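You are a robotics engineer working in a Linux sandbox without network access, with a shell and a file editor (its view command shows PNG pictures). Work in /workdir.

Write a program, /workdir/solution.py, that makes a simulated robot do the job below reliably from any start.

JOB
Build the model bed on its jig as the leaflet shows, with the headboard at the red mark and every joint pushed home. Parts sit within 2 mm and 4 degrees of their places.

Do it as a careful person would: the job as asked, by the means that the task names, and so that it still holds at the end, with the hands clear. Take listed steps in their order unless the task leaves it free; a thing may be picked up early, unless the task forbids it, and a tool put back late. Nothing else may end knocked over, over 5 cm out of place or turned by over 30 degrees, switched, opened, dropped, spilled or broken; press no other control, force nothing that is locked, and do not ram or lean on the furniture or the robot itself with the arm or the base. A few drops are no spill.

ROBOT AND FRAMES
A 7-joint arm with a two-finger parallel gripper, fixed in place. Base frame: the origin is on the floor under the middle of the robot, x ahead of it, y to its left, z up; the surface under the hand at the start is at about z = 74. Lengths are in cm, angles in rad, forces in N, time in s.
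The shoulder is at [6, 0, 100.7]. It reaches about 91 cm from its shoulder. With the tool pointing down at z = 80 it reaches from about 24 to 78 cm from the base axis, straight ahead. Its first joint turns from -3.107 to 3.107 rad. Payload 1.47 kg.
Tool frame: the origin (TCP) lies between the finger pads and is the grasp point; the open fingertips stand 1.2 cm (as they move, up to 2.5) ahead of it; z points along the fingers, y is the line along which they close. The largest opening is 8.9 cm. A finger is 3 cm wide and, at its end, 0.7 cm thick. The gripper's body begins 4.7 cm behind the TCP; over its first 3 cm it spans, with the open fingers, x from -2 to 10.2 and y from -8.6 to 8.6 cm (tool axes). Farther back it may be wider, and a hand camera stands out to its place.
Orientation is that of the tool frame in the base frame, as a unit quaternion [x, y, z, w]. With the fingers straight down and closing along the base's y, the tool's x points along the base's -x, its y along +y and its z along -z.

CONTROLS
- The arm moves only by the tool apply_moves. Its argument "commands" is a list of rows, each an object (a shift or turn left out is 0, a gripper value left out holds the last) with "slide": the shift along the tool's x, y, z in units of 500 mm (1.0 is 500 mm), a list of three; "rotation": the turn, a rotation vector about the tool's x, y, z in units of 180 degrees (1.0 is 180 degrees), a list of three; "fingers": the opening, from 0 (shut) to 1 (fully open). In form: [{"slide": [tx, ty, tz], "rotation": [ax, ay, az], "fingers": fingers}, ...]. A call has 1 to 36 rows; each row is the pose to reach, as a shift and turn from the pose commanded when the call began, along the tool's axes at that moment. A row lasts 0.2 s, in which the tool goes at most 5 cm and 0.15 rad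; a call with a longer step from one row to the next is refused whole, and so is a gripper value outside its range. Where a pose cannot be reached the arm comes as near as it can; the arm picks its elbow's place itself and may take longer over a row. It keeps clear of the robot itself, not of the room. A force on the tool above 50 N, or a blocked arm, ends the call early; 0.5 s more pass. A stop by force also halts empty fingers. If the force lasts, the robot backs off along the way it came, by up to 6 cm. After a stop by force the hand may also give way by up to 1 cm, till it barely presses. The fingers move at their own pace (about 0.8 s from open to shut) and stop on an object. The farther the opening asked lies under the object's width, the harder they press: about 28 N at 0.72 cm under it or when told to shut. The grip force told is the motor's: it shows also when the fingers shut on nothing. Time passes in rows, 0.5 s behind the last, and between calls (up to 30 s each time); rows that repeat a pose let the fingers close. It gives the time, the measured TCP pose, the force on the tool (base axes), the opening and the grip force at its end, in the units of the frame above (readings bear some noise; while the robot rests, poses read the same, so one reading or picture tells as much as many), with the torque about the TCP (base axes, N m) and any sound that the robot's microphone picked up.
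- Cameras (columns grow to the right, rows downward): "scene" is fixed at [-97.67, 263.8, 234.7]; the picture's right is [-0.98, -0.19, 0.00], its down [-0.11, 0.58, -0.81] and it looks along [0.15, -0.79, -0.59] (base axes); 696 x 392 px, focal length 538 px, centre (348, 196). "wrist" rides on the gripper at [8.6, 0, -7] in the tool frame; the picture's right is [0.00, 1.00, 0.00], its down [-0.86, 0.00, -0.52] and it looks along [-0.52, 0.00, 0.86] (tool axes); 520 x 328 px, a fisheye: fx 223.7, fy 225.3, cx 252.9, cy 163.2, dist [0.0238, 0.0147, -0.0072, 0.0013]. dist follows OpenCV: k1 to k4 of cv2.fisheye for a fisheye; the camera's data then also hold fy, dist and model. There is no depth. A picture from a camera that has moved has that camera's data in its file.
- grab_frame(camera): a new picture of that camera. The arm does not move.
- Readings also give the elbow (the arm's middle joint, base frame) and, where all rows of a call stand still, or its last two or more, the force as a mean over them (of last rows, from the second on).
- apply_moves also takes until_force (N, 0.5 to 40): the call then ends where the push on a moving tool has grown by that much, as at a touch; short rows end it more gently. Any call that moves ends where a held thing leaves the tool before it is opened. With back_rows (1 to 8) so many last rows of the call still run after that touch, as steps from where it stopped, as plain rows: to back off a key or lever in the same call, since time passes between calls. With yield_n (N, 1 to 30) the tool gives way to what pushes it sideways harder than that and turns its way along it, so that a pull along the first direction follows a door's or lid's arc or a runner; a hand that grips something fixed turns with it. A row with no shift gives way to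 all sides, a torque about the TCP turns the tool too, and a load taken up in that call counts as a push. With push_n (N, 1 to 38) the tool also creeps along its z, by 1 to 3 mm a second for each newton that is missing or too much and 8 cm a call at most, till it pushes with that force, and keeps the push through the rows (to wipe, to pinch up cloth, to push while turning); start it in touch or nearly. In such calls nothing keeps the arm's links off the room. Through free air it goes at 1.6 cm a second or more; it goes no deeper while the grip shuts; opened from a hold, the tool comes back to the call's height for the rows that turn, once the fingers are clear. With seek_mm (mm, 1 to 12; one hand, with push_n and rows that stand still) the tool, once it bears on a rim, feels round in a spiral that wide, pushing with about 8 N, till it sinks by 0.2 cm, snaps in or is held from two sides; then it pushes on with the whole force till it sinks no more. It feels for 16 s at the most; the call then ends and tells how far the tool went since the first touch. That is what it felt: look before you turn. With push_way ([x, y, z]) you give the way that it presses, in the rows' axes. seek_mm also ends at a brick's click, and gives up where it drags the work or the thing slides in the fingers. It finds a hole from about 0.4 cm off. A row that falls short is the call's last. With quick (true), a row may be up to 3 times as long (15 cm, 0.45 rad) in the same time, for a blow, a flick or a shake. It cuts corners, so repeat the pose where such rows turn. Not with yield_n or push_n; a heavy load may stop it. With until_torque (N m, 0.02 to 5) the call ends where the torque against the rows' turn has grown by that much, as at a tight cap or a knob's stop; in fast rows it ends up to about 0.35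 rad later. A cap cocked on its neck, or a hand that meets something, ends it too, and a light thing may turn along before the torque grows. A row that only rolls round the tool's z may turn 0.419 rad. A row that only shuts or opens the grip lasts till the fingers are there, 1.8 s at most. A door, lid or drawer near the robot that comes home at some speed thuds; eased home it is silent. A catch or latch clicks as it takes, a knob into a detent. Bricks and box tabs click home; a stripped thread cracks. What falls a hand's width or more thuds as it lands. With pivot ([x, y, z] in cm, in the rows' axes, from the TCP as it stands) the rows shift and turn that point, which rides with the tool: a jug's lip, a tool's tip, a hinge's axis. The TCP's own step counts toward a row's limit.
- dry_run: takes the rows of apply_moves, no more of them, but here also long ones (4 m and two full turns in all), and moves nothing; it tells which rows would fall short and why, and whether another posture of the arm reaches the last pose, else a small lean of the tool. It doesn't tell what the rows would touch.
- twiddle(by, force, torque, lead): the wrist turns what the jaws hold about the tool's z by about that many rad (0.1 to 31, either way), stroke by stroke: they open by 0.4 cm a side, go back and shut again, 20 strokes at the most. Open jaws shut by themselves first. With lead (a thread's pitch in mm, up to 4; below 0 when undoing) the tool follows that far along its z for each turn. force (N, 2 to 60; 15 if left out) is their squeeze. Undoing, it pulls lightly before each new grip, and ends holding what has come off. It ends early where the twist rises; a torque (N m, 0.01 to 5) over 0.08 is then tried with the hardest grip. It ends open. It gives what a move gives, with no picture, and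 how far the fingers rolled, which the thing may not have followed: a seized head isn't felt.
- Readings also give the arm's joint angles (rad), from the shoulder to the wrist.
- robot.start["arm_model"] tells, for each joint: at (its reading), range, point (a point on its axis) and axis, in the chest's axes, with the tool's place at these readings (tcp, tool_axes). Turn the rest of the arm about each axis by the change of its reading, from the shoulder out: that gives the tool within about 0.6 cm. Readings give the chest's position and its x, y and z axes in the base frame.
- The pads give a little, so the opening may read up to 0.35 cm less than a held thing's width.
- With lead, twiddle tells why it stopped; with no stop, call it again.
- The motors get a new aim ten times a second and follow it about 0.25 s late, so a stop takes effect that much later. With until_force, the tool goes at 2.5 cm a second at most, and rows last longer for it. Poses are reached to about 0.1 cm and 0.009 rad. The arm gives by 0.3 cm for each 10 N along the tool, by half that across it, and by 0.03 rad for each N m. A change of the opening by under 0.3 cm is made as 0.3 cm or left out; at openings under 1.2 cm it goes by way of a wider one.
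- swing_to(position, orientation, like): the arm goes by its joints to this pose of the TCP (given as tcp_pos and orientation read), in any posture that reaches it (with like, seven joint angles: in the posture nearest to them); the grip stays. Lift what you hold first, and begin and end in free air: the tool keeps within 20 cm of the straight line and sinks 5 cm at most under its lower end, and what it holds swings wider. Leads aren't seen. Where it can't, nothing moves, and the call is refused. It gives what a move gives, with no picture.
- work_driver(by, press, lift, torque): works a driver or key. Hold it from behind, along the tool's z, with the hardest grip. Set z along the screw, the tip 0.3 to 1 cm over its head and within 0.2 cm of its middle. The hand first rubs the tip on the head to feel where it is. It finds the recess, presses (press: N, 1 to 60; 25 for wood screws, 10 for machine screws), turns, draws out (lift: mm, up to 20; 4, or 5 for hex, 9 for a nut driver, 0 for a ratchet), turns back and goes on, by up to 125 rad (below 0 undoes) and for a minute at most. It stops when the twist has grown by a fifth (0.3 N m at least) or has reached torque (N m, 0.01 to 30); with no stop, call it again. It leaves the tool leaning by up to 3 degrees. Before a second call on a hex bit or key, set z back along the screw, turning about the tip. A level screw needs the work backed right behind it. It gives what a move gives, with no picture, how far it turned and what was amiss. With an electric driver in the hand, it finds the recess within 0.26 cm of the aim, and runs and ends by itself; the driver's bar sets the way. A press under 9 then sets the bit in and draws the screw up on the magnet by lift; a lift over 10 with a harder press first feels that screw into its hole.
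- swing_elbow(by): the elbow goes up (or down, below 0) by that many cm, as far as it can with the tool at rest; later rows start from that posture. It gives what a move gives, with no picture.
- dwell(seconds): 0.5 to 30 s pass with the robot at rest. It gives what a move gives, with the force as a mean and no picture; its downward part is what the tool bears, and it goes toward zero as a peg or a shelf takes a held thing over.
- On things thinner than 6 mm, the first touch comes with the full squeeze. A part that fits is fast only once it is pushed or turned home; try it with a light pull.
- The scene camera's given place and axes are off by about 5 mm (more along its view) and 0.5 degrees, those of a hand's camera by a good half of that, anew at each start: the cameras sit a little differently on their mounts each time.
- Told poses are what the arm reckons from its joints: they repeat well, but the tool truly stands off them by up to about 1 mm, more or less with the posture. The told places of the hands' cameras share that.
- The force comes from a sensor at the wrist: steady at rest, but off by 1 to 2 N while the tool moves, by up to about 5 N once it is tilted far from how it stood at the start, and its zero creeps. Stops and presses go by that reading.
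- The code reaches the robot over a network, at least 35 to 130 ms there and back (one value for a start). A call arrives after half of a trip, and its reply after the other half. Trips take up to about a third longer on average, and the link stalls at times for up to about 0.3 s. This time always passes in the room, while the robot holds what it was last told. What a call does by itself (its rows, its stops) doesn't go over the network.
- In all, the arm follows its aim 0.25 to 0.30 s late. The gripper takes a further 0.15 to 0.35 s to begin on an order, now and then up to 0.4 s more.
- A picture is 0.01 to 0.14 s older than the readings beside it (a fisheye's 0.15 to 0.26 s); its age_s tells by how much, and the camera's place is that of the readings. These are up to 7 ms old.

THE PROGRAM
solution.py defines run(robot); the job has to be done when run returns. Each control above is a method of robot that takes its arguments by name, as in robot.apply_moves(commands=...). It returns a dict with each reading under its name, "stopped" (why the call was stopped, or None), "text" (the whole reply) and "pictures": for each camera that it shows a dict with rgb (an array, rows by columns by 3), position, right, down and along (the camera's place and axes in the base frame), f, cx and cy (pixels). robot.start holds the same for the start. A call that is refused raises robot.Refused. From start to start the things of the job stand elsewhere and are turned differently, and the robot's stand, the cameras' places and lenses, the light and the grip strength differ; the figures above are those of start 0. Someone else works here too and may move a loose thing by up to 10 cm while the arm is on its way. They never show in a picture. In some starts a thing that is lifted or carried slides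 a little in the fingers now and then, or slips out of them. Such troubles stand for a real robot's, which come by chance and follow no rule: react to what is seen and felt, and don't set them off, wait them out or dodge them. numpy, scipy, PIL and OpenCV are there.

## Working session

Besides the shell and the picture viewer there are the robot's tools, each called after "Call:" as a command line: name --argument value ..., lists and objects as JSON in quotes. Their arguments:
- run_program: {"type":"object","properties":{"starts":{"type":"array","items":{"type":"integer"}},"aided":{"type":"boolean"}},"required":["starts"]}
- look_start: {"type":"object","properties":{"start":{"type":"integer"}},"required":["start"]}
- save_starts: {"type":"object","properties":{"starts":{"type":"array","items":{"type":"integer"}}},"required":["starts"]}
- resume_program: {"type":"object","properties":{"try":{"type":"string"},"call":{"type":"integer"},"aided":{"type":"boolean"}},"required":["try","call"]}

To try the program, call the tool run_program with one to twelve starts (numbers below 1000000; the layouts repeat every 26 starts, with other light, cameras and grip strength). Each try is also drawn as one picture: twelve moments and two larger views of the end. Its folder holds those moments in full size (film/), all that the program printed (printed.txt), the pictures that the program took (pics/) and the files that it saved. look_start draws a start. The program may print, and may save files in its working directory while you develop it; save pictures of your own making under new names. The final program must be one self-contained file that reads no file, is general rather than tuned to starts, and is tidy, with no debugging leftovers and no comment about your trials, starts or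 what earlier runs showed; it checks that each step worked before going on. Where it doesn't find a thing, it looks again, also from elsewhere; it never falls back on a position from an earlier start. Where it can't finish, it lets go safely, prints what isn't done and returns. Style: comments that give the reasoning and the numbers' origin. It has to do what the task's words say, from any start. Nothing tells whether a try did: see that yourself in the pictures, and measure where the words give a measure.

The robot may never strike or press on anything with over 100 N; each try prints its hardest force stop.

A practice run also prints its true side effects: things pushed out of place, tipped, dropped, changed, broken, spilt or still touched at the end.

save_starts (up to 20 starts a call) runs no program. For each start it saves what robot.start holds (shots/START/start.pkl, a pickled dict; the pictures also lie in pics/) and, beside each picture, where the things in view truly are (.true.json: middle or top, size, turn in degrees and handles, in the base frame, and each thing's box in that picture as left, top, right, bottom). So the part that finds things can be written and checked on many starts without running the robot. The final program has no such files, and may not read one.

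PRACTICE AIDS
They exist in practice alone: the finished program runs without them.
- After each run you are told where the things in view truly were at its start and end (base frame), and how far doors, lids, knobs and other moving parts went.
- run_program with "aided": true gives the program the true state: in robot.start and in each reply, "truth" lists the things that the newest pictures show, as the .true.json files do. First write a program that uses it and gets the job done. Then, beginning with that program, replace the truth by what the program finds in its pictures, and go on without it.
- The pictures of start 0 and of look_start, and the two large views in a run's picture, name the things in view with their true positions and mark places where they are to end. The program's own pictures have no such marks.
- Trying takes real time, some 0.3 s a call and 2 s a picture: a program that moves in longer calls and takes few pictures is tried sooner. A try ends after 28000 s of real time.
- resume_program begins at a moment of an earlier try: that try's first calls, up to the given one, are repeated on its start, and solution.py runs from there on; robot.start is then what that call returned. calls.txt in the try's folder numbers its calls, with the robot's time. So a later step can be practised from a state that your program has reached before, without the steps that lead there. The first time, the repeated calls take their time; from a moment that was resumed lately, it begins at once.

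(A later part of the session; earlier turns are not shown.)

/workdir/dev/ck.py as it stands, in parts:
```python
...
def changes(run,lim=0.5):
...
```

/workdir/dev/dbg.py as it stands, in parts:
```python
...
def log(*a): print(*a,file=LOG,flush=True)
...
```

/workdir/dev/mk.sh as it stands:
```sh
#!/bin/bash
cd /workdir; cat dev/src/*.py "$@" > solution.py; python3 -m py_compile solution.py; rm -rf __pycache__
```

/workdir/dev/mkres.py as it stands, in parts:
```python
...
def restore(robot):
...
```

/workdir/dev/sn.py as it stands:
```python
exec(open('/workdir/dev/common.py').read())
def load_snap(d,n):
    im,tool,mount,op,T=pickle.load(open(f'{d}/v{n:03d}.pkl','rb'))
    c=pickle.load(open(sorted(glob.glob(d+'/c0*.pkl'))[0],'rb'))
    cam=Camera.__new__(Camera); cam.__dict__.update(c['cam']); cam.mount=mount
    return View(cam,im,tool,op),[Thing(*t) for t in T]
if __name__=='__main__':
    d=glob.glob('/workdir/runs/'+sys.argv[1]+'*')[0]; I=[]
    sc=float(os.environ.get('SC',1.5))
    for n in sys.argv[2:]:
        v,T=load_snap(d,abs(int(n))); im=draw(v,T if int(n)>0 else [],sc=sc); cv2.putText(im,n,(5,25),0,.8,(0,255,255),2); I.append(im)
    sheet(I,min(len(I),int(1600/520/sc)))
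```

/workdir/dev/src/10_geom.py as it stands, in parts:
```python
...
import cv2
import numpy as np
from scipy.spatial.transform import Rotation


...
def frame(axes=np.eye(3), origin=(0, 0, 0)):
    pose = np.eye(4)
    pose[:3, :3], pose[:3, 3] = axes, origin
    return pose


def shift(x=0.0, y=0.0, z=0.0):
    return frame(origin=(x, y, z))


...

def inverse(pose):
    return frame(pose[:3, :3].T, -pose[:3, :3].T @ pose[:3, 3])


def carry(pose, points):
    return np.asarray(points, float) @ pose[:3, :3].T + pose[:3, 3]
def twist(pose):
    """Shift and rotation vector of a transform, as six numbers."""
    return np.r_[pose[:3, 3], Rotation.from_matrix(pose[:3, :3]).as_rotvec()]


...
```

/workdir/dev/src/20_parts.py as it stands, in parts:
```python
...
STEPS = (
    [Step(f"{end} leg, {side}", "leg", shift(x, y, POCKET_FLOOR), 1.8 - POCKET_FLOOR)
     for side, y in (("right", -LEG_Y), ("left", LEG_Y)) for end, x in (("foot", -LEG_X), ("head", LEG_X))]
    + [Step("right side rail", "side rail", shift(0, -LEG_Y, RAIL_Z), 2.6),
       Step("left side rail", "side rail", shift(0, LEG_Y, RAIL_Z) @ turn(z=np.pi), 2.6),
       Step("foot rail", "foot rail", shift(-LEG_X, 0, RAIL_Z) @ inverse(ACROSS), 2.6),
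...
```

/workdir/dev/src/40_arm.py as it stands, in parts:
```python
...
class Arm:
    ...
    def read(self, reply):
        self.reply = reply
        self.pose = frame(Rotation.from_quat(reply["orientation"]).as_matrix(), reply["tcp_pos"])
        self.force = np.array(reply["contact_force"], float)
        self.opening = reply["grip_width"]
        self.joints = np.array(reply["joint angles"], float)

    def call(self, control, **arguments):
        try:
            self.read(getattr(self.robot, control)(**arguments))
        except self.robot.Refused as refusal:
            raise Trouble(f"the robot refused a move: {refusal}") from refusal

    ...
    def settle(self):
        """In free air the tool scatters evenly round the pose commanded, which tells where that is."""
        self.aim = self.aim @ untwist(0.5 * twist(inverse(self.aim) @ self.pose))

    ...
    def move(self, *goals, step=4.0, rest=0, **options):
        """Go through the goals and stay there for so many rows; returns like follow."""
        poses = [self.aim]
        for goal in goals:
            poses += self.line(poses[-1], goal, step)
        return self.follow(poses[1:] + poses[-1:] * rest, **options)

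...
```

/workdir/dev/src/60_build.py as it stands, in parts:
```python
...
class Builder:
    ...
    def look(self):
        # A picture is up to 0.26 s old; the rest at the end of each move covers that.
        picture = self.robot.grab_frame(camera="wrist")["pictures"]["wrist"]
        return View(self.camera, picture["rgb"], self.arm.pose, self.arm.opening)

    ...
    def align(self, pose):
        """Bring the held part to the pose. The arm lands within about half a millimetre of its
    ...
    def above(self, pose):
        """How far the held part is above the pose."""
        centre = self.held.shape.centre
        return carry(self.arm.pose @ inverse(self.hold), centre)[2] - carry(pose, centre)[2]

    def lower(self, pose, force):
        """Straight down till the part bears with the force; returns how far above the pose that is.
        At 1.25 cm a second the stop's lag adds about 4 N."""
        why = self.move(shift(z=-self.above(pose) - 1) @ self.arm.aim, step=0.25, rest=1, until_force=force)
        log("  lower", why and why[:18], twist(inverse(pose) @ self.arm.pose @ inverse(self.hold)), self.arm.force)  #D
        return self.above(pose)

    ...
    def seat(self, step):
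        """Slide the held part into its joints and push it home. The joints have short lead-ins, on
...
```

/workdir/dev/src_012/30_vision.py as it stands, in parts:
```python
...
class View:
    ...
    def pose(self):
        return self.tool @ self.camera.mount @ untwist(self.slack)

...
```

View /workdir/dev/a.png

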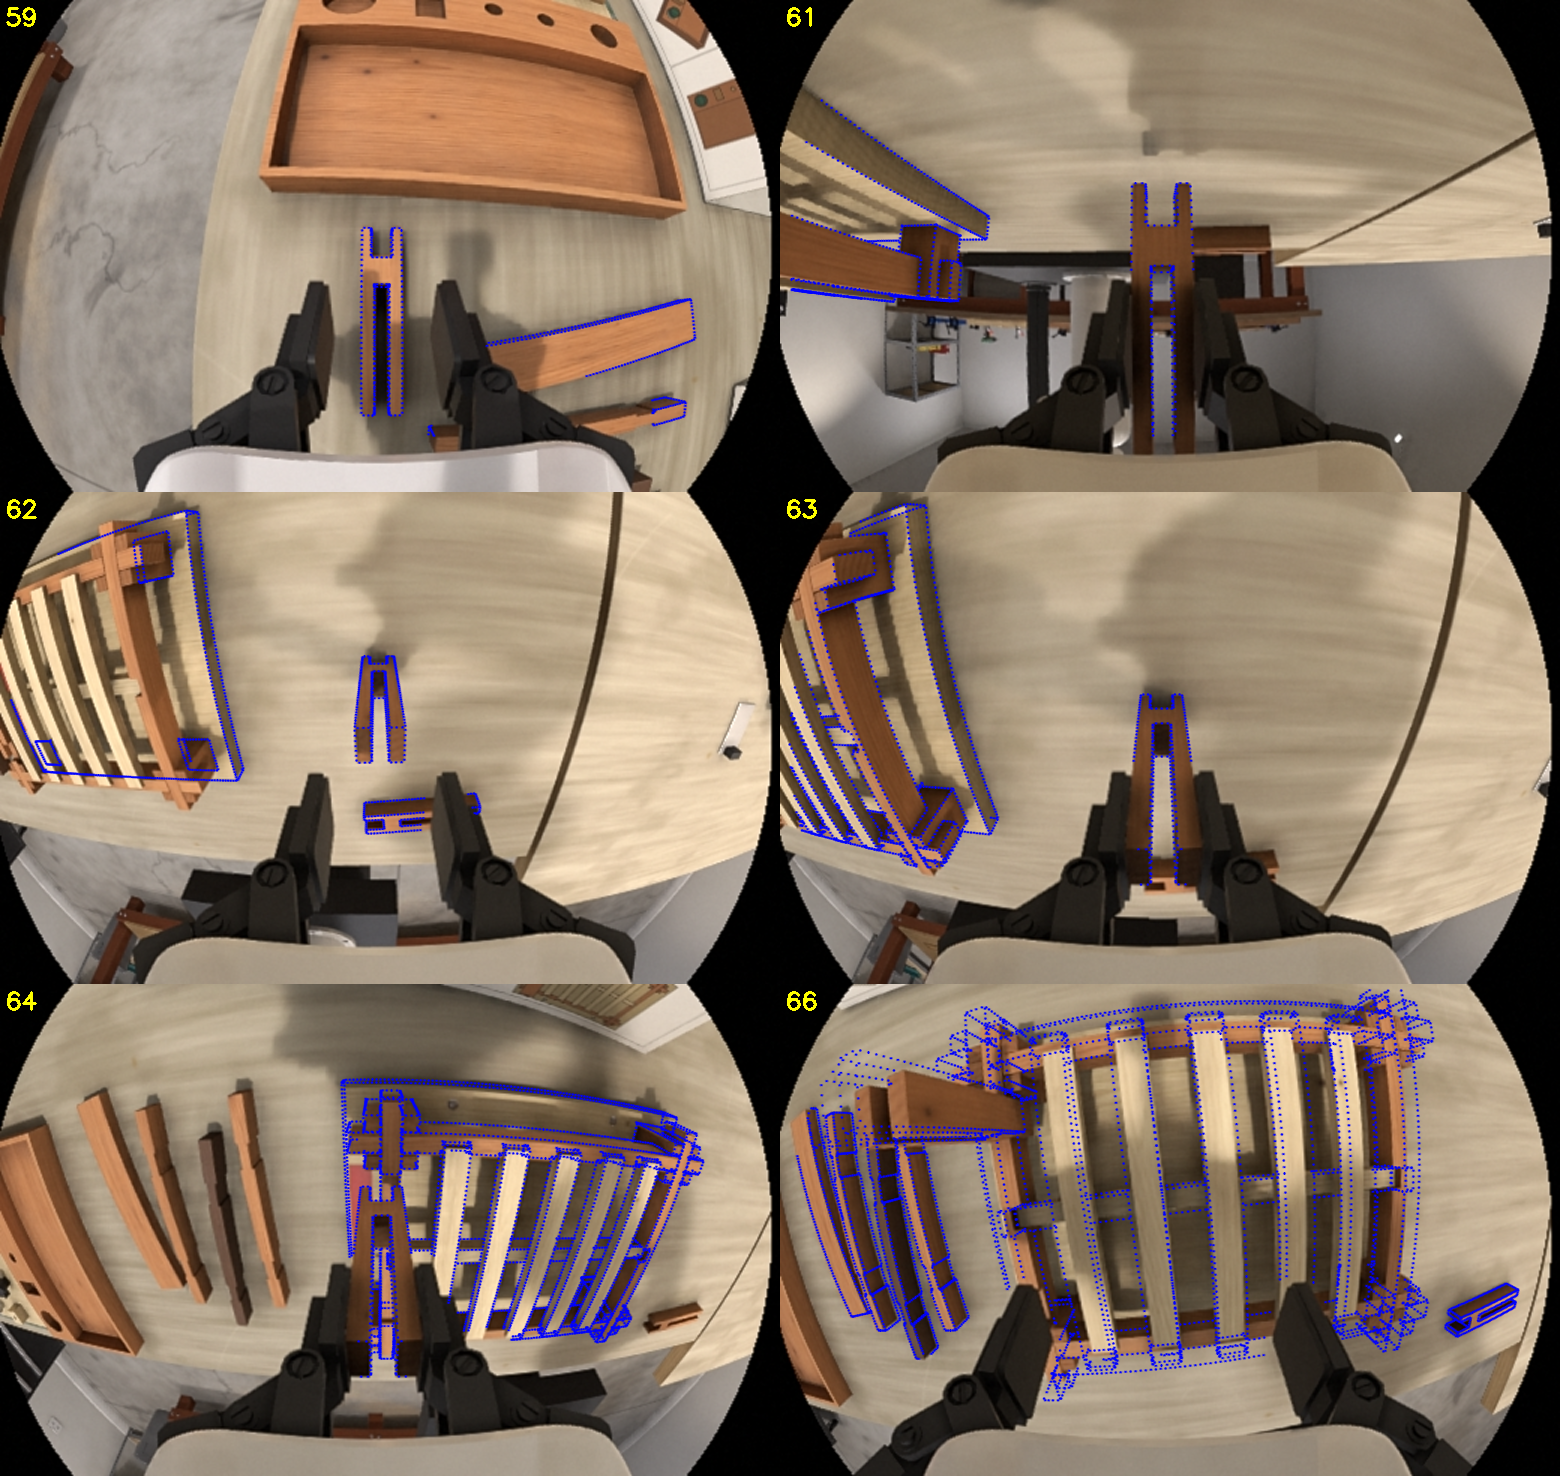

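```bash
cd /workdir && sed -n '248,263p' runs/015_start10/calls.txt | cut -c1-250; cat > dev/t.tmp.py <<'E'
exec(open('/workdir/dev/sn.py').read().split("if __name__")[0])
d='/workdir/runs/015_start10'
for n in (60,61,62,63):
    v,T=load_snap(d,n); print(n,twist(v.tool),v.tool[:3,2],v.tool[:3,0],[ (t.kind,t.centre) for t in T if t.kind=='post'])
E
python3 dev/t.tmp.py; SC=3 python3 dev/sn.py 015_start10 -61 -62
```

```text
248 407.7 s apply_moves
249 407.9 s grab_frame
250 414.8 s apply_moves
251 414.9 s grab_frame
252 416.5 s apply_moves
253 418.0 s apply_moves
254 419.3 s apply_moves
255 421.0 s apply_moves
256 424.1 s apply_moves
257 424.2 s grab_frame
258 425.3 s apply_moves
259 428.4 s apply_moves
260 429.7 s apply_moves
261 429.8 s grab_frame
262 434.2 s apply_moves
263 434.4 s grab_frame
60 [40.98  55.32  77.22  -1.74  -1.821 -0.69 ] [-0.025  0.68  -0.733] [-0.036  0.732  0.681] [('post', array([40.985, 56.472, 74.881]))]
61 [ 54.16  -10.47   82.6     2.872   0.013  -1.254] [-0.733 -0.011 -0.68 ] [ 0.68   0.004 -0.734] [('post', array([ 51.845, -10.525,  81.454]))]
62 [ 51.82  -10.48   91.38    3.138  -0.009   0.003] [ 0.002 -0.004 -1.   ] [ 1.    -0.006  0.002] [('post', array([ 51.985, -10.463,  79.457])), ('post', array([ 37.43 , -14.583,  74.825]))]
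63 [ 51.98  -10.47   84.33   -3.136  -0.006  -0.   ] [-0.     0.006 -1.   ] [1.    0.004 0.   ] [('post', array([ 51.881, -10.488,  79.376]))]
```

View /workdir/runs/015_start10/film/09_424s.png

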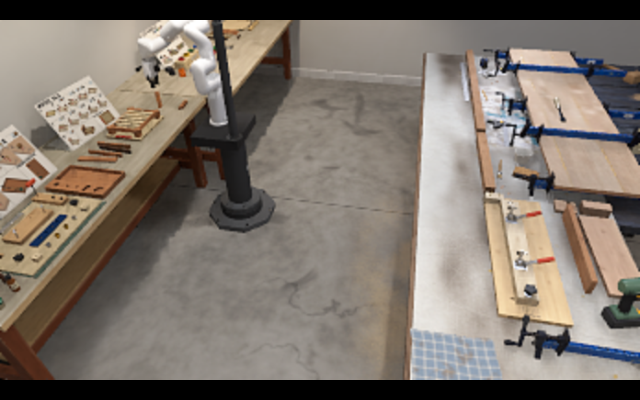

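View /workdir/dev/a.png

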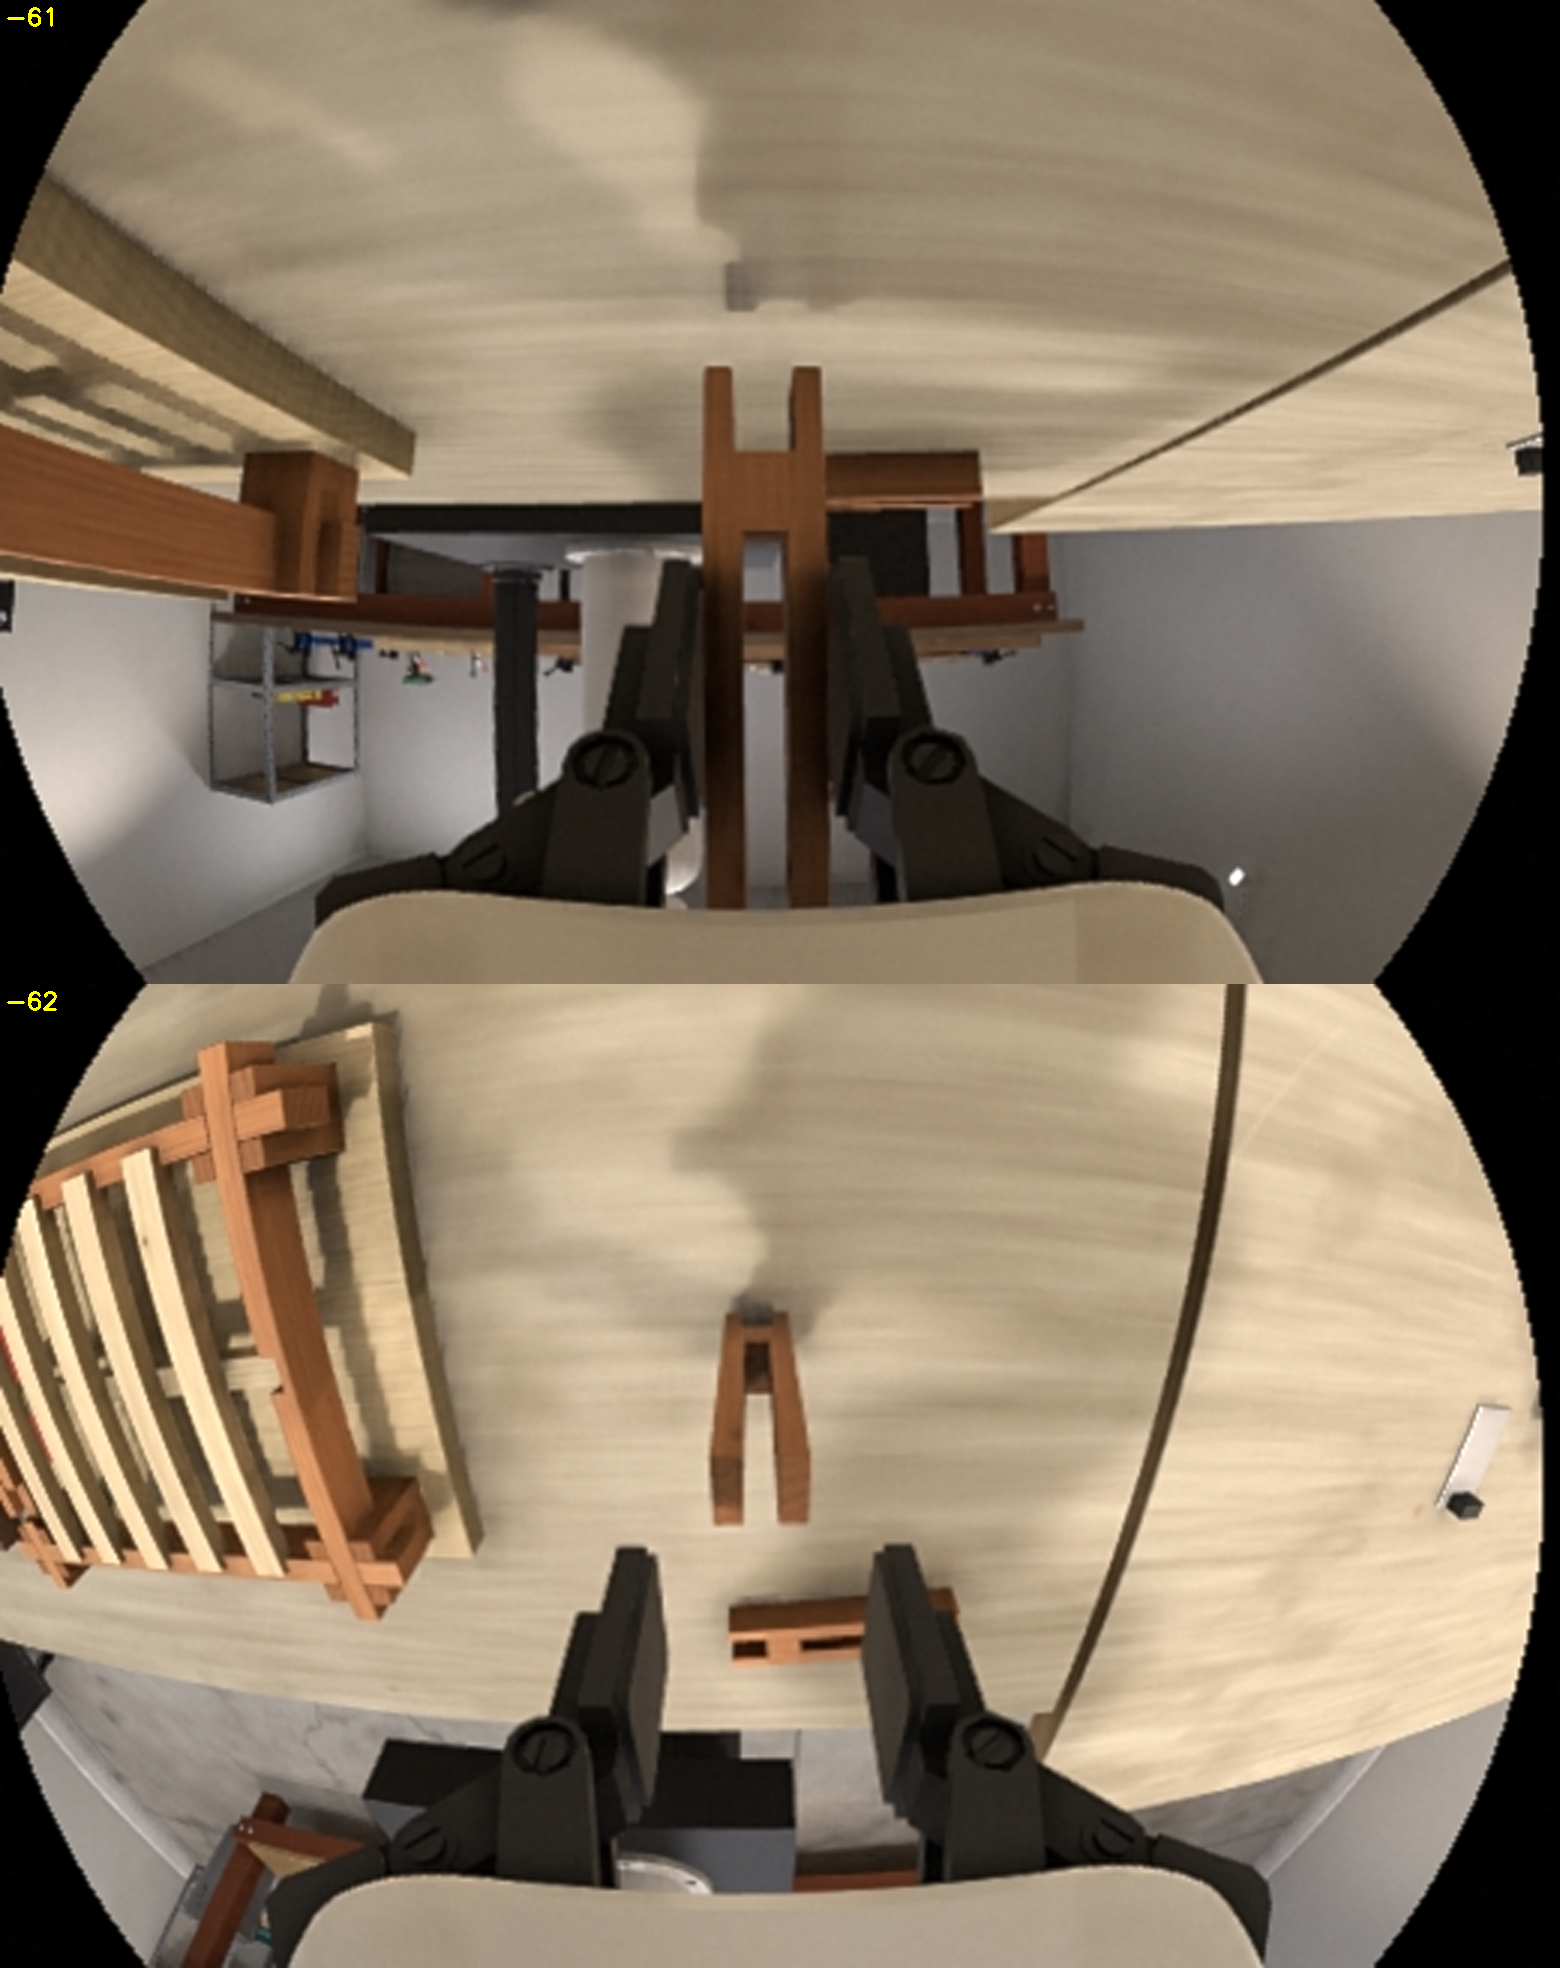

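```bash
cd /workdir && grep -v "checkpoint" runs/015_start4/log.txt | cut -c1-220 | awk '/^slat 5/{p=1} p' | head -70
```

```text
slat 5 399.9
 drag slat [-4.619 -1.913  0.   ] stopped in row 6: th [0.086 0.055 0.057]
   [v57 call 257]
   [v58 call 259]
   [v59 call 261]
   [v60 call 263]
   [v61 call 265]
 find again [57.414 66.487 74.484] []
  see slat True ev 111/114 7/10
   [v62 call 267]
 pick slat cost 4.0 tilt 0.75 moved [ 0.042 -0.083 -0.001] None w 1.61 22.4 [-0.011  0.048 -0.   ]
  HAND searched
   [v63 call 271]
  hand [-0.429 -0.029 -0.607 -0.019 -0.038  0.006] work [0. 0. 0.] ev 49/68 0/5
 TROUBLE the grip missed
slat 5 440.7
   [v64 call 275]
   [v65 call 277]
   [v66 call 279]
   [v67 call 281]
   [v68 call 283]
  FORGET slat [52.957 64.689 74.631] ev 307/680 11/72
  measure slat 5 [-0.021 -0.044  0.029] 0.024 ev 133/158 6/7
 find again [52.16  64.712 74.609] []
slat 5 452.7
 drag slat [-1.061 -1.061  0.   ] stopped in row 7: th [ 0.022  0.04  -0.065]
   [v69 call 291]
   [v70 call 293]
   [v71 call 295]
   [v72 call 297]
   [v73 call 299]
 find again [49.096 65.104 74.587] []
  see slat True ev 110/114 5/10
   [v74 call 301]
 pick slat cost 3.0 tilt 0.45 moved [-0.066 -0.118 -0.   ] None w 1.61 22.9 [-0.004  0.049  0.022]
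   [v75 call 305]
  hand [-0.151 -0.028 -0.023 -0.01   0.003  0.006] work [0. 0. 0.] ev 65/66 10/10
   [v76 call 307]
  hand [-0.064 -0.004  0.123  0.008 -0.04  -0.004] work [ 0.038 -0.03   0.014] ev 51/64 4/5
  align 3 [-0.45  -0.031 -0.145  0.008 -0.001  0.003]
  lower stopped in row 9:  [-0.433 -0.022 -0.652  0.008 -0.001  0.003] [0.  0.7 1.3]
   [v77 call 315]
  measure slat 1 [0. 0. 0.] 0.000 ev 0/0 0/0
   [v78 call 317]
   [v79 call 319]
   [v80 call 321]
   [v81 call 323]
   [v82 call 325]
right post 516.4
  see post True ev 167/200 38/63
   [v83 call 327]
 pick post cost 4.9 tilt 0.75 moved [ 0.    -0.136  0.001] None w 2.39 23.1 [0.059 0.026 0.062]
   [v84 call 331]
  hand [-0.034  0.097  0.081  0.007  0.016 -0.001] work [0. 0. 0.] ev 98/138 19/43
  HAND searched
   [v85 call 333]
  hand [-0.565  0.01  -0.171  0.003  0.654  0.005] work [0. 0. 0.] ev 110/156 62/83
  lower stopped in row 1:  [ 2.41   0.162  1.492  0.001 -0.263 -0.001] [-16.4  -1.1  10. ]
   [v86 call 339]
   [v87 call 341]
   [v88 call 343]
   [v89 call 345]
   [v90 call 347]
 find again [45.79   0.529 74.092] []
 drag post [8.485 8.485 0.   ] stopped in row 6: th [ 0.045 -0.006 -0.155]
   [v91 call 355]
   [v92 call 357]
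   [v93 call 359]
   [v94 call 361]
  TRAVEL out of reach [23.73 -6.32 88.7 ] [ 0.267 -2.021 -0.867  3.159 -0.923  1.719  0.202]
```

```bash
cd /workdir && grep -v "checkpoint" runs/015_start12/log.txt | cut -c1-220 | tail -12;  grep -v "checkpoint" runs/015_start8/log.txt | cut -c1-220 | tail -22; grep -v "checkpoint\|^   \[v" runs/015_start5/log.txt | cut -c1-220 | awk '/^slat 1/{p=1} p' | head -70
```

```text
   [v43 call 199]
  measure beam 1 [ 0.016 -0.043 -0.041] 0.004 ev 135/154 8/8
slat 1 322.6
  see slat True ev 110/114 9/10
   [v44 call 201]
 pick slat cost 0.1 tilt 0.00 moved [ 0.044  0.029 -0.   ] None w 1.61 27.3 [ 0.006  0.002 -0.057]
   [v45 call 205]
  hand [-0.058  0.04   0.004 -0.     0.002  0.002] work [ 0.008 -0.119  0.057] ev 65/69 14/21
   [v46 call 207]
  hand [ 0.018  0.005 -0.081 -0.    -0.021 -0.001] work [ 0.033 -0.089 -0.029] ev 57/69 10/10
 TROUBLE the part has slid too far in the fingers
slat 1 335.5
  align 2 [ 0.02   0.004 -0.066 -0.002 -0.002 -0.003]
  lower stopped in row 7:  [-0.034  0.02  -0.026  0.    -0.008 -0.003] [ 0.1 -0.2  0.3]
   [v71 call 286]
  measure slat 1 [-0.006  0.018 -0.012] 0.005 ev 105/114 14/23
right post 460.1
  see post True ev 180/200 37/63
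   [v72 call 288]
 pick post cost 3.7 tilt 0.75 moved [0.024 0.061 0.001] None w 2.39 26.8 [ 0.05  -0.056 -0.038]
   [v73 call 292]
  hand [-0.192  0.122  0.118  0.015  0.037  0.001] work [0. 0. 0.] ev 115/141 23/43
   [v74 call 295]
  hand [ 0.143 -0.009 -0.135 -0.003 -0.047  0.003] work [-0.077 -0.186 -0.065] ev 102/135 33/43
  lower stopped in row 4:  [ 0.035 -0.013  0.036  0.001 -0.002  0.001] [ 0.3 -0.6  0.6]
  see post True ev 157/190 52/73
   [v75 call 301]
 pick post cost 0.1 tilt 0.00 moved [-0.16  -0.116  0.011] None w 2.39 26.7 [ 0.009 -0.009  0.006]
   [v76 call 305]
  hand [-0.075  0.036 -0.076  0.001  0.008  0.   ] work [ 0.159 -0.157 -0.106] ev 122/161 42/56
   [v77 call 307]
  hand [-0.002  0.01   0.008  0.001 -0.002  0.004] work [-0.068  0.104  0.138] ev 129/161 43/56
 TROUBLE the part has slid too far in the fingers
right post 499.7
slat 1 322.1
  see slat True ev 105/114 10/10
 pick slat cost 0.1 tilt 0.00 moved [-0.054  0.038 -0.   ] None w 1.59 28.3 [ 0.046 -0.021 -0.015]
  hand [ 0.003  0.043 -0.    -0.     0.004  0.004] work [0. 0. 0.] ev 64/68 5/5
  DROP slat stopped in row 13: the held thing left the tool; the commanded pose is now the measured one 0.0 [69.01 -0.4  86.42] 335.0
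 TROUBLE a part slipped out of the fingers
slat 1 336.4
  measure beam 5 [ 0.002 -0.634 -0.006] 0.009 ev 711/879 44/81
  UNSEATED centre beam
 find again [68.96  -0.417 84.236] []
centre beam 350.0
  see beam True ev 136/152 8/8
 pick beam cost 0.6 tilt 0.15 moved [0.62  0.041 0.   ] None w 1.18 28.3 [0.048 0.022 0.043]
  hand [-0.09   0.056 -0.073  0.001 -0.035 -0.002] work [-0.012  0.021  0.058] ev 47/53 2/4
  hand [ 0.084  0.002  0.179  0.001  0.021 -0.001] work [-0.046 -0.005  0.027] ev 42/57 0/0
  align 3 [-0.047  0.089  0.083  0.     0.006  0.003]
  lower stopped in row 14: [-0.017 -0.002 -0.138  0.003  0.006  0.004] [-0.7 -0.5  0.8]
  measure beam 1 [ 0.014  0.021 -0.091] 0.006 ev 136/154 8/8
slat 1 374.1
  see slat True ev 104/114 10/10
 pick slat cost 0.1 tilt 0.00 moved [-0.009  0.027  0.   ] None w 1.59 27.6 [ 0.047 -0.002  0.007]
  hand [-0.027  0.02   0.001 -0.     0.003  0.001] work [ 0.033 -0.048  0.097] ev 64/68 5/5
  hand [ 0.004  0.     0.01  -0.     0.005 -0.   ] work [-0.12  -0.027 -0.029] ev 62/68 5/10
  align 3 [-0.025 -0.004  0.036 -0.002  0.005  0.002]
  lower stopped in row 7:  [-0.015 -0.013 -0.004 -0.002  0.005  0.004] [-0.3 -0.2  1.4]
  measure slat 1 [-0.005  0.011 -0.008] 0.002 ev 101/114 10/10
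slat 2 394.9
  see slat True ev 105/114 10/10
 pick slat cost 0.2 tilt 0.00 moved [-0.009  0.126  0.001] None w 1.59 27.6 [-0.008 -0.024  0.052]
  hand [-0.024  0.035 -0.077 -0.     0.002  0.003] work [-0.009 -0.098  0.041] ev 63/67 10/10
  hand [ 0.021 -0.    -0.009  0.    -0.002 -0.   ] work [-0.145 -0.02  -0.085] ev 58/67 9/10
  align 1 [-0.023 -0.02   0.045 -0.001 -0.003 -0.   ]
  lower stopped in row 7:  [-0.054  0.001  0.095  0.003  0.001  0.002] [ 0.  -0.3  0.7]
  measure slat 1 [-0.042 -0.006 -0.023] 0.005 ev 103/114 10/12
slat 3 412.4
  see slat True ev 107/114 10/10
 pick slat cost 0.4 tilt 0.15 moved [ 0.004 -0.235  0.001] None w 1.59 28.2 [-0.017 -0.011  0.072]
  hand [ 0.066  0.018  0.015 -0.001  0.009  0.002] work [-0.08  -0.029  0.057] ev 55/61 5/5
  hand [ 0.015  0.006 -0.034  0.001 -0.002 -0.001] work [-0.105  0.002  0.006] ev 55/59 5/5
  align 3 [-0.076 -0.018 -0.073  0.008 -0.002 -0.004]
  lower stopped in row 6:  [-0.134 -0.008  0.339  0.008  0.004 -0.004] [ 0.1 -0.4 -0.3]
  WIGGLE -0.003914525365644295 [ 0.  -0.6 -0.2]
  lower stopped in row 4:  [-0.146 -0.074 -0.093  0.006 -0.002 -0.004] [-0.5 -0.3  0.8]
  measure slat 1 [-0.074  0.001 -0.05 ] 0.002 ev 103/114 10/12
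slat 4 437.1
  see slat True ev 111/114 9/10
 pick slat cost 2.9 tilt 0.45 moved [-0.095 -0.082  0.   ] None w 1.59 28.1 [ 0.049 -0.034 -0.015]
  hand [ 0.094  0.057  0.134  0.002 -0.003 -0.002] work [0. 0. 0.] ev 68/70 5/5
  hand [ 0.137  0.022 -0.287  0.001 -0.024 -0.001] work [-0.031 -0.029  0.034] ev 60/70 5/5
  align 3 [ 0.085 -0.02   0.034 -0.005 -0.003 -0.002]
  lower stopped in row 7:  [ 0.05  -0.069  0.118 -0.005 -0.005 -0.002] [0.3 0.3 1.2]
  measure slat 1 [0.166 0.02  0.013] 0.005 ev 91/114 15/16
slat 5 459.1
 drag slat [-7.391  3.061  0.   ] stopped in row 5: th [ 0.051 -0.017  0.184]
  measure slat 5 [ 0.278  0.071 -0.025] 0.014 ev 290/332 23/34
  UNSEATED slat 1
  measure slat 5 [ 0.274  0.157 -0.037] 0.014 ev 157/199 20/25
  UNSEATED slat 2
 find again [ 79.25  -32.533  74.308] []
 TROUBLE the slat cannot be gripped
slat 1 485.3
 TROUBLE the slat cannot be gripped
slat 1 485.3
 TROUBLE the slat cannot be gripped
slat 1 485.3
 TROUBLE the slat cannot be gripped
slat 1 485.3
 TROUBLE the slat cannot be gripped
slat 1 485.3
 TROUBLE the slat cannot be gripped
```

```bash
cd /workdir && grep -n -A14 "DROP" runs/015_start5/log.txt | cut -c1-170 | grep -v checkpoint; cat > dev/t.tmp.py <<'E'
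exec(open('/workdir/dev/ck.py').read())
changes('015_start5'); print(); changes('015_start1');print(); changes('015_start4')
E
python3 dev/t.tmp.py
```

```text
82:  DROP side rail stopped in row 6: the held thing left the tool; the commanded pose is now the measured one 0.0 [49.03 10.2  86.98] 182.0
83- TROUBLE a part slipped out of the fingers
84-right side rail 183.4
86-   [v21 call 114]
87-   [v22 call 116]
88-   [v23 call 118]
89-   [v24 call 120]
90-   [v25 call 122]
91-  measure leg 5 [0.002 0.04  0.028] 0.005 ev 265/372 164/198
92-  measure leg 5 [-0.008 -0.044  0.047] 0.009 ev 280/396 162/197
93- find again [48.986  9.955 85.024] []
94-right side rail 198.5
96-  see side rail True ev 167/198 57/68
--
171:  DROP slat stopped in row 13: the held thing left the tool; the commanded pose is now the measured one 0.0 [69.01 -0.4  86.42] 335.0
172- TROUBLE a part slipped out of the fingers
173-slat 1 336.4
175-   [v48 call 205]
176-   [v49 call 207]
177-   [v50 call 209]
178-   [v51 call 211]
179-   [v52 call 213]
180-  measure beam 5 [ 0.002 -0.634 -0.006] 0.009 ev 711/879 44/81
181-  UNSEATED centre beam
182- find again [68.96  -0.417 84.236] []
183-centre beam 350.0
185-  see beam True ev 136/152 8/8
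0122.pkl side rail [] -> [46.714 10.313 75.188] [ 0.001 -0.    -1.591]
0213.pkl new beam [68.842  6.886 79.195]
0213.pkl slat [] -> [ 68.529 -16.733  74.379] [-0.     0.     0.225]
0307.pkl slat [array([ 79.25 , -32.533,  74.308])] -> [69.025  0.121 80.317] [-0.006 -0.027  3.131]
0307.pkl slat [array([ 79.25 , -32.533,  74.308])] -> [69.035  3.914 80.323] [-0.007 -0.027  3.133]
0307.pkl slat [array([ 79.25 , -32.533,  74.308])] -> [ 76.004 -31.121  74.382] [-0.     0.     1.584]

0055.pkl leg [] -> [ 40.863 -12.144  76.812] [-0.    -0.     1.346]
0072.pkl leg [array([ 40.749, -12.146,  76.751])] -> [ 36.961 -17.587  76.81 ] [-0.    -0.    -0.139]

0273.pkl slat [array([57.414, 66.487, 74.484])] -> [52.957 64.689 74.631] [-0.    -0.    -0.112]
0283.pkl slat [array([52.957, 64.689, 74.631])] -> [49.096 65.104 74.587] [-0.     0.     3.011]
0364.pkl post [array([ 34.79 , -11.49 ,  75.006]), array([37.81 , 60.852, 74.993])] -> [45.79   0.529 79.692] [0. 0. 0.]
```

```bash
cd /workdir && python3 dev/sn.py 015_start4 76 77 79 84 85 86; cat > dev/t.tmp.py <<'E'
exec(open('/workdir/dev/sn.py').read().split("if __name__")[0])
d='/workdir/runs/015_start4'
for n in (75,76,77,78,79,84,85):
    v,T=load_snap(d,n); print(n,twist(v.tool),v.tool[:3,2],twist(T[0].pose), twist(T[-1].pose))
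E
python3 dev/t.tmp.py; sed -n '305,340p' runs/015_start4/calls.txt | tr '\n' ';'
```

```text
75 [44.39  64.59  77.24   3.032 -0.196  0.689] [ 0.429 -0.053 -0.902] [53.784 22.474 74.092 -0.    -0.     1.57 ] [47.916 64.068 74.08  -0.004  0.011  3.002]
76 [50.44  29.86  84.81  -3.054 -0.006 -0.685] [ 0.427  0.013 -0.904] [53.827 22.444 74.107 -0.    -0.     1.571] [53.908 29.88  81.378 -0.066  0.01  -3.138]
77 [50.69  29.63  89.43   3.05   0.009  0.754] [ 0.466  0.001 -0.885] [53.693 22.456 74.09  -0.    -0.     1.57 ] [53.699 29.065 79.58  -0.    -0.     3.141]
78 [44.52  20.51  88.53   3.091 -0.138  0.469] [ 0.296 -0.025 -0.955] [53.693 22.456 74.09  -0.    -0.     1.57 ] [38.329 66.428 74.993  1.14  -1.252  1.14 ]
79 [56.63  22.97  87.58   3.042  0.003  0.786] [ 0.484  0.001 -0.875] [53.693 22.456 74.09  -0.    -0.     1.57 ] [38.329 66.428 74.993  1.14  -1.252  1.14 ]
84 [37.87  59.65  77.4   -1.878 -1.706 -0.739] [ 0.064  0.679 -0.731] [53.784 22.474 74.092 -0.    -0.     1.57 ] [38.518 66.322 75.002  1.156 -1.26   1.132]
85 [48.36   0.58  82.7    2.864  0.003 -1.276] [-0.743 -0.006 -0.669] [53.784 22.474 74.092 -0.    -0.     1.57 ] [49.328  0.523 76.886  0.001 -0.652 -0.002]
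305 489.1 s grab_frame;306 493.1 s apply_moves;307 493.2 s grab_frame;308 494.5 s apply_moves;309 495.5 s apply_moves;310 496.5 s apply_moves;311 497.5 s apply_moves;312 500.1 s apply_moves;313 501.3 s apply_moves;314 503.0 s apply_moves;315 503.1 s grab_frame;316 506.4 s apply_moves;317 506.5 s grab_frame;318 508.9 s apply_moves;319 509.1 s grab_frame;320 511.5 s apply_moves;321 511.6 s grab_frame;322 513.9 s apply_moves;323 514.0 s grab_frame;324 516.4 s apply_moves;325 516.6 s grab_frame;326 526.2 s apply_moves;327 526.3 s grab_frame;328 527.5 s apply_moves;329 529.7 s apply_moves;330 531.1 s apply_moves;331 531.2 s grab_frame;332 537.5 s apply_moves;333 537.6 s grab_frame;334 540.5 s apply_moves;335 541.2 s apply_moves;336 541.9 s apply_moves;337 543.5 s apply_moves;338 548.4 s apply_moves;339 548.5 s grab_frame;340 550.7 s apply_moves;
```

View /workdir/dev/a.png

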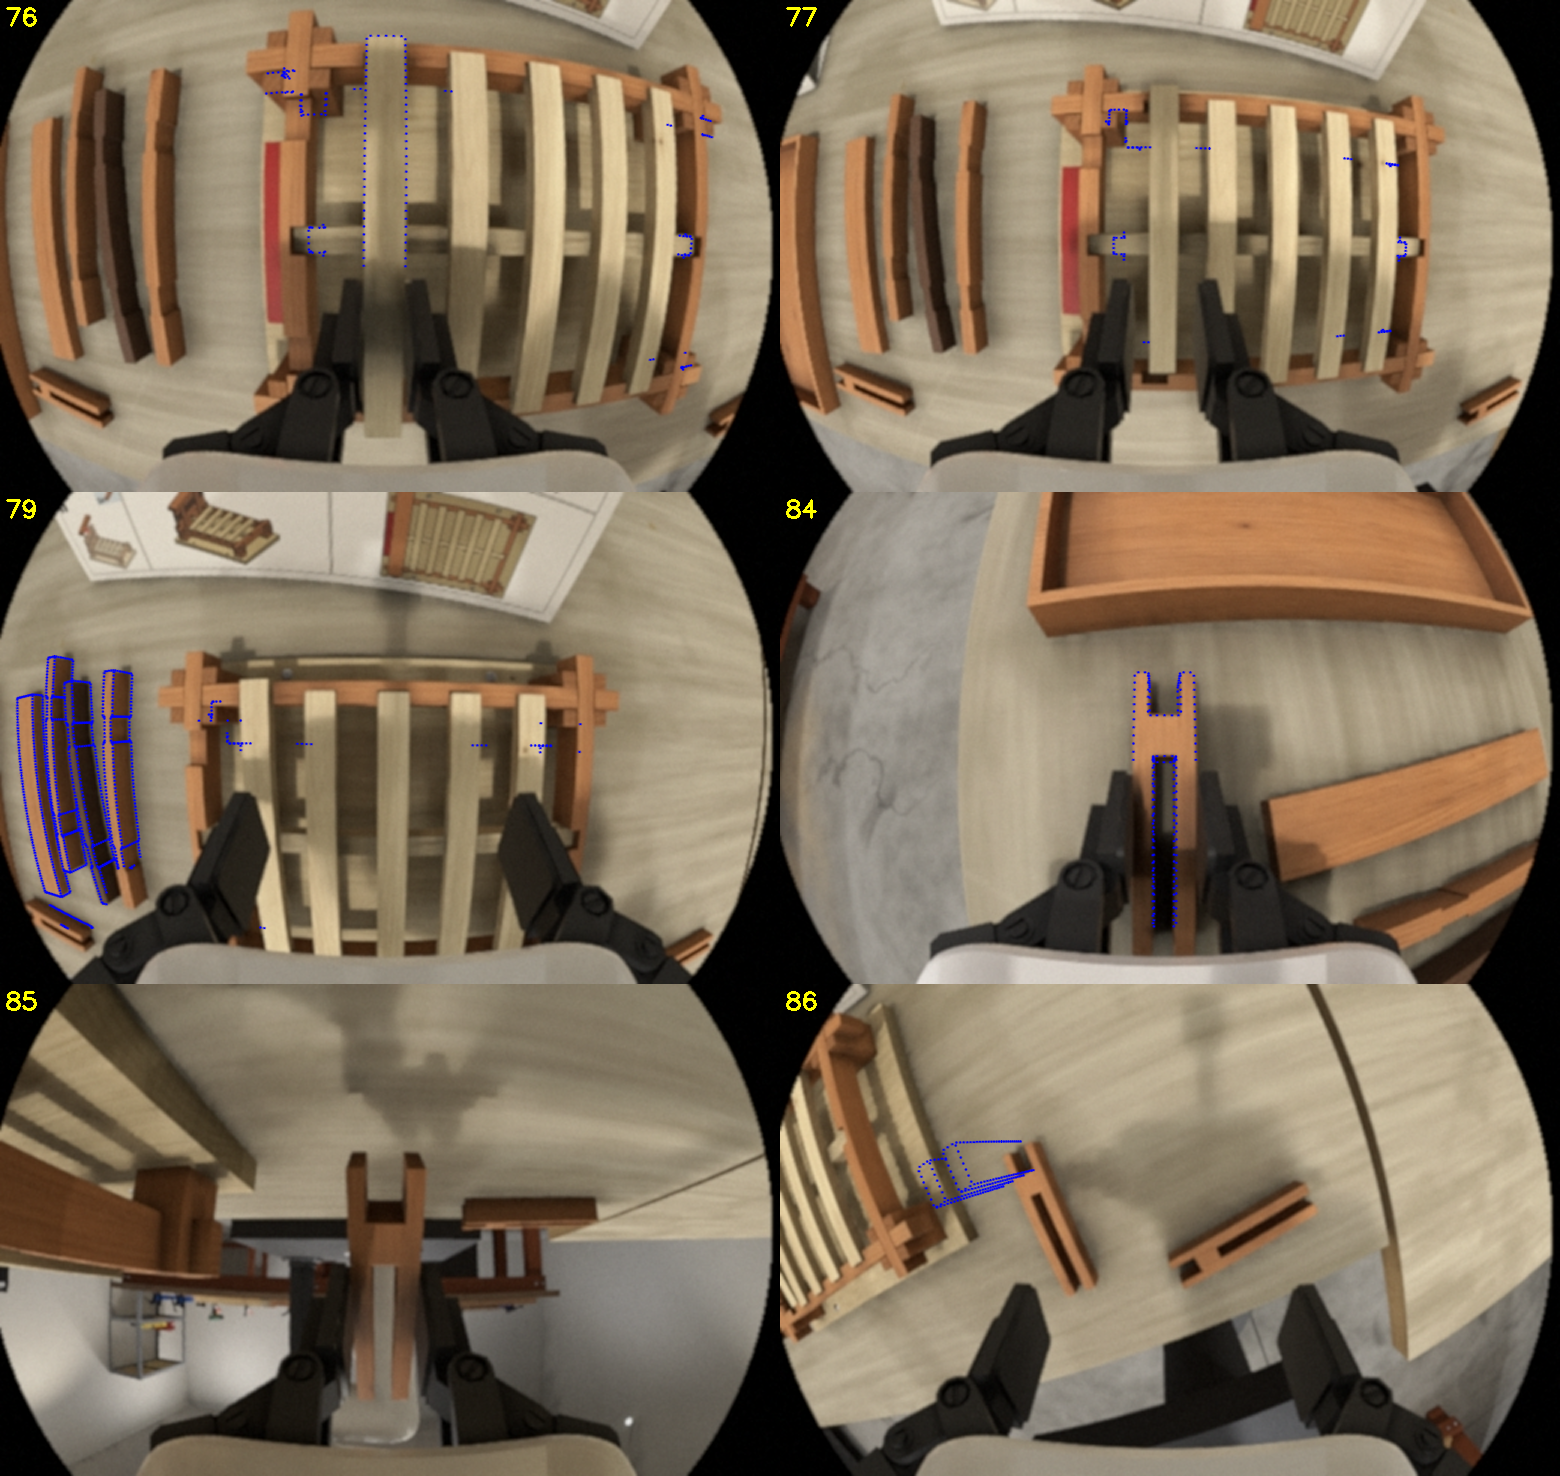

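```bash
cd /workdir
python3 - <<'E'
import re
p='/workdir/dev/src/10_geom.py'; s=open(p).read()
s=s.replace('''def inverse(pose):
    return frame(pose[:3, :3].T, -pose[:3, :3].T @ pose[:3, 3])


''','')
s=s.replace("import numpy as np\n","import numpy as np\nfrom numpy.linalg import inv as inverse\n")
open(p,'w').write(s)
E
cat dev/mkres.py; cat dev/x_drag.py; grep -n "checkpoint hover" runs/015_start1/log.txt | tr '\n' ' '
```

```text
# usage: mkres.py run call  -> dev/state.py with restore(robot)
import sys,base64,zlib,pickle,glob,numpy as np
d=glob.glob('/workdir/runs/'+sys.argv[1])[0]
c=pickle.load(open(f'{d}/c{int(sys.argv[2]):04d}.pkl','rb')); room=dict(np.load(d+'/room.npz'))
blob=base64.b64encode(zlib.compress(pickle.dumps((c,room)),9)).decode()
open('/workdir/dev/state.py','w').write(f'''
def restore(robot):
    import base64,zlib
    c,room=pickle.loads(zlib.decompress(base64.b64decode("{blob}")))
    b=Builder.__new__(Builder); T=lambda t:None if t is None else Thing(*t)
    b.robot=robot=Counted(robot); NC[0]={int(sys.argv[2])}
    b.jig=T(c['jig']); b.loose=[T(t) for t in c['loose']]; b.built={{k:T(t) for k,t in c['built'].items()}}; b.held=T(c['held']); b.hold=c['hold']
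    b.reseated=collections.Counter(); b.width=c.get('width'); b.lost_at=c.get('lost_at')
    a=b.arm=Arm.__new__(Arm); a.robot=robot; a.kinematics=Kinematics.__new__(Kinematics); a.kinematics.__dict__.update(c['kin']); a.read(c['reply']); a.aim=c['aim']
    b.camera=Camera.__new__(Camera); b.camera.__dict__.update(c['cam']); b.surveyed=c['surveyed']
    b.room=Room.__new__(Room); b.room.__dict__.update(room); b.planner=Planner(b.arm,b.room,b.jig)
    return b
''')
print(len(blob))
def run(robot):
    b=restore(robot); arm=b.arm; P=b.planner
    th=max([f for f in b.loose if f.kind=='slat'],key=lambda f:f.centre[1])
    for along,d,lean in ((-6,(-.1,0),.6),(0,(3,1.5),.6),(-6,(3,0),.6),(-6,(-3,-1),.8),(-6,(0,1.5),.4)):
        u=th.lengthwise*np.sign(th.lengthwise[0]); spot=th.centre+along*u; spot[2]=th.corners()[:,2].max()
        yaw=arm.kinematics.bearing(spot)
        tool=shift(*spot)@tool_pose((0,0,0),yaw,lean)@shift(x=1.5,z=-tip_reach(0))
        print('spare',arm.kinematics.spare(tool),P.clear(b.room.heights(b.others(th)),tool,0))
        b.travel(shift(z=7)@tool,0); v=b.look(); refine([v],th,b.around(th),LYING); print('before',twist(th.pose),evs([v],th,b.around(th)))
        arm.move(shift(z=0.8)@tool,rest=1); f0=arm.force
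        why=arm.move(shift(z=-0.6)@tool,step=.25,rest=1,until_force=4); print(why and why[:20],arm.pose[:3,3]-tool[:3,3],arm.force-f0)
        if why:
            arm.move(shift(z=-0.15)@arm.aim,rest=2); print('press',arm.pose[:3,3]-tool[:3,3],arm.force-f0)
            s=arm.aim
            for k in (.5,1):
                why=arm.move(shift(d[0]*k,d[1]*k)@s,step=.5,rest=2); print('drag',why,arm.pose[:3,3]-tool[:3,3],arm.force-f0)
        arm.move(shift(z=7)@arm.aim,rest=1); v=b.look(); 
        V=[v]+b.look_round(th.centre); b.loose.remove(th); old=th
        F=search(V,Plan(V,th.centre[:2]-20,th.centre[:2]+20,74.7),b.room.bench,['slat'],b.scene); th=F[0]; b.loose.append(th); print('after',d,th.centre-old.centre,twist(th.pose))
45:   <checkpoint hover call 81> 51:   <checkpoint hover call 85> 67:   <checkpoint hover call 100> 81:   <checkpoint hover call 113> 87:   <checkpoint hover call 117> 93:   <checkpoint hover call 121> 109:   <checkpoint hover call 137> 125:   <checkpoint hover call 153> 139:   <checkpoint hover call 169> 153:   <checkpoint hover call 183> 159:   <checkpoint hover call 189> 165:   <checkpoint hover call 194> 171:   <checkpoint hover call 199> 
```

```bash
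cd /workdir && python3 dev/mkres.py 015_start1 183 && cat > dev/x_feel.py <<'E'
def run(robot):
    b=restore(robot); arm=b.arm; step=STEPS[6]; seat=b.jig.pose@step.seat
    def st(tag):
        p=arm.pose@inverse(b.hold); log(tag,p[:3,3]-seat[:3,3],twist(p@inverse(seat))[3:],arm.force,arm.reply['clock'],(arm.reply['stopped'] or '')[:50])
    # height profile
    for dx in (0.2,0.1,0,-0.1,-0.2,-0.3,-0.4,-0.5):
        b.align(shift(dx,0,1.8)@seat); b.lower(seat,4); st(f'profile {dx}')
        b.move(shift(z=1.9-b.above(seat))@arm.aim,step=.5,rest=1)
    for mode in ('yield1','yield3','seek','slide'):
      for dx in (0.05,-0.42):
        b.align(shift(dx,0,1.8)@seat); b.lower(seat,4); st(f'{mode} {dx} start')
        if mode.startswith('yield'):
            arm.call('apply_moves',commands=[{}]*15,push_n=8,yield_n=int(mode[-1])); arm.aim=arm.pose.copy(); st('  ->'); log(arm.reply['text'][:300])
        elif mode=='seek':
            arm.call('apply_moves',commands=[{}]*3,push_n=8,seek_mm=4); arm.aim=arm.pose.copy(); st('  ->'); log(arm.reply['text'][:400])
        else:
            c=shift(z=-0.25)@arm.aim; b.move(c,rest=1); st('  press')
            for w in ((.15,0),(0,0),(0,.15),(0,0),(-.15,0),(0,0),(0,-.15),(0,0),(.25,0),(0,0),(-.25,0),(0,0)):
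                b.move(shift(*w)@c,rest=1); st(f'  {w}')
        b.move(shift(z=1.9-b.above(seat))@arm.aim,step=.5,rest=1); arm.settle()
E
dev/mk.sh dev/dbg.py dev/state.py dev/x_feel.py
```

```text
34780
```

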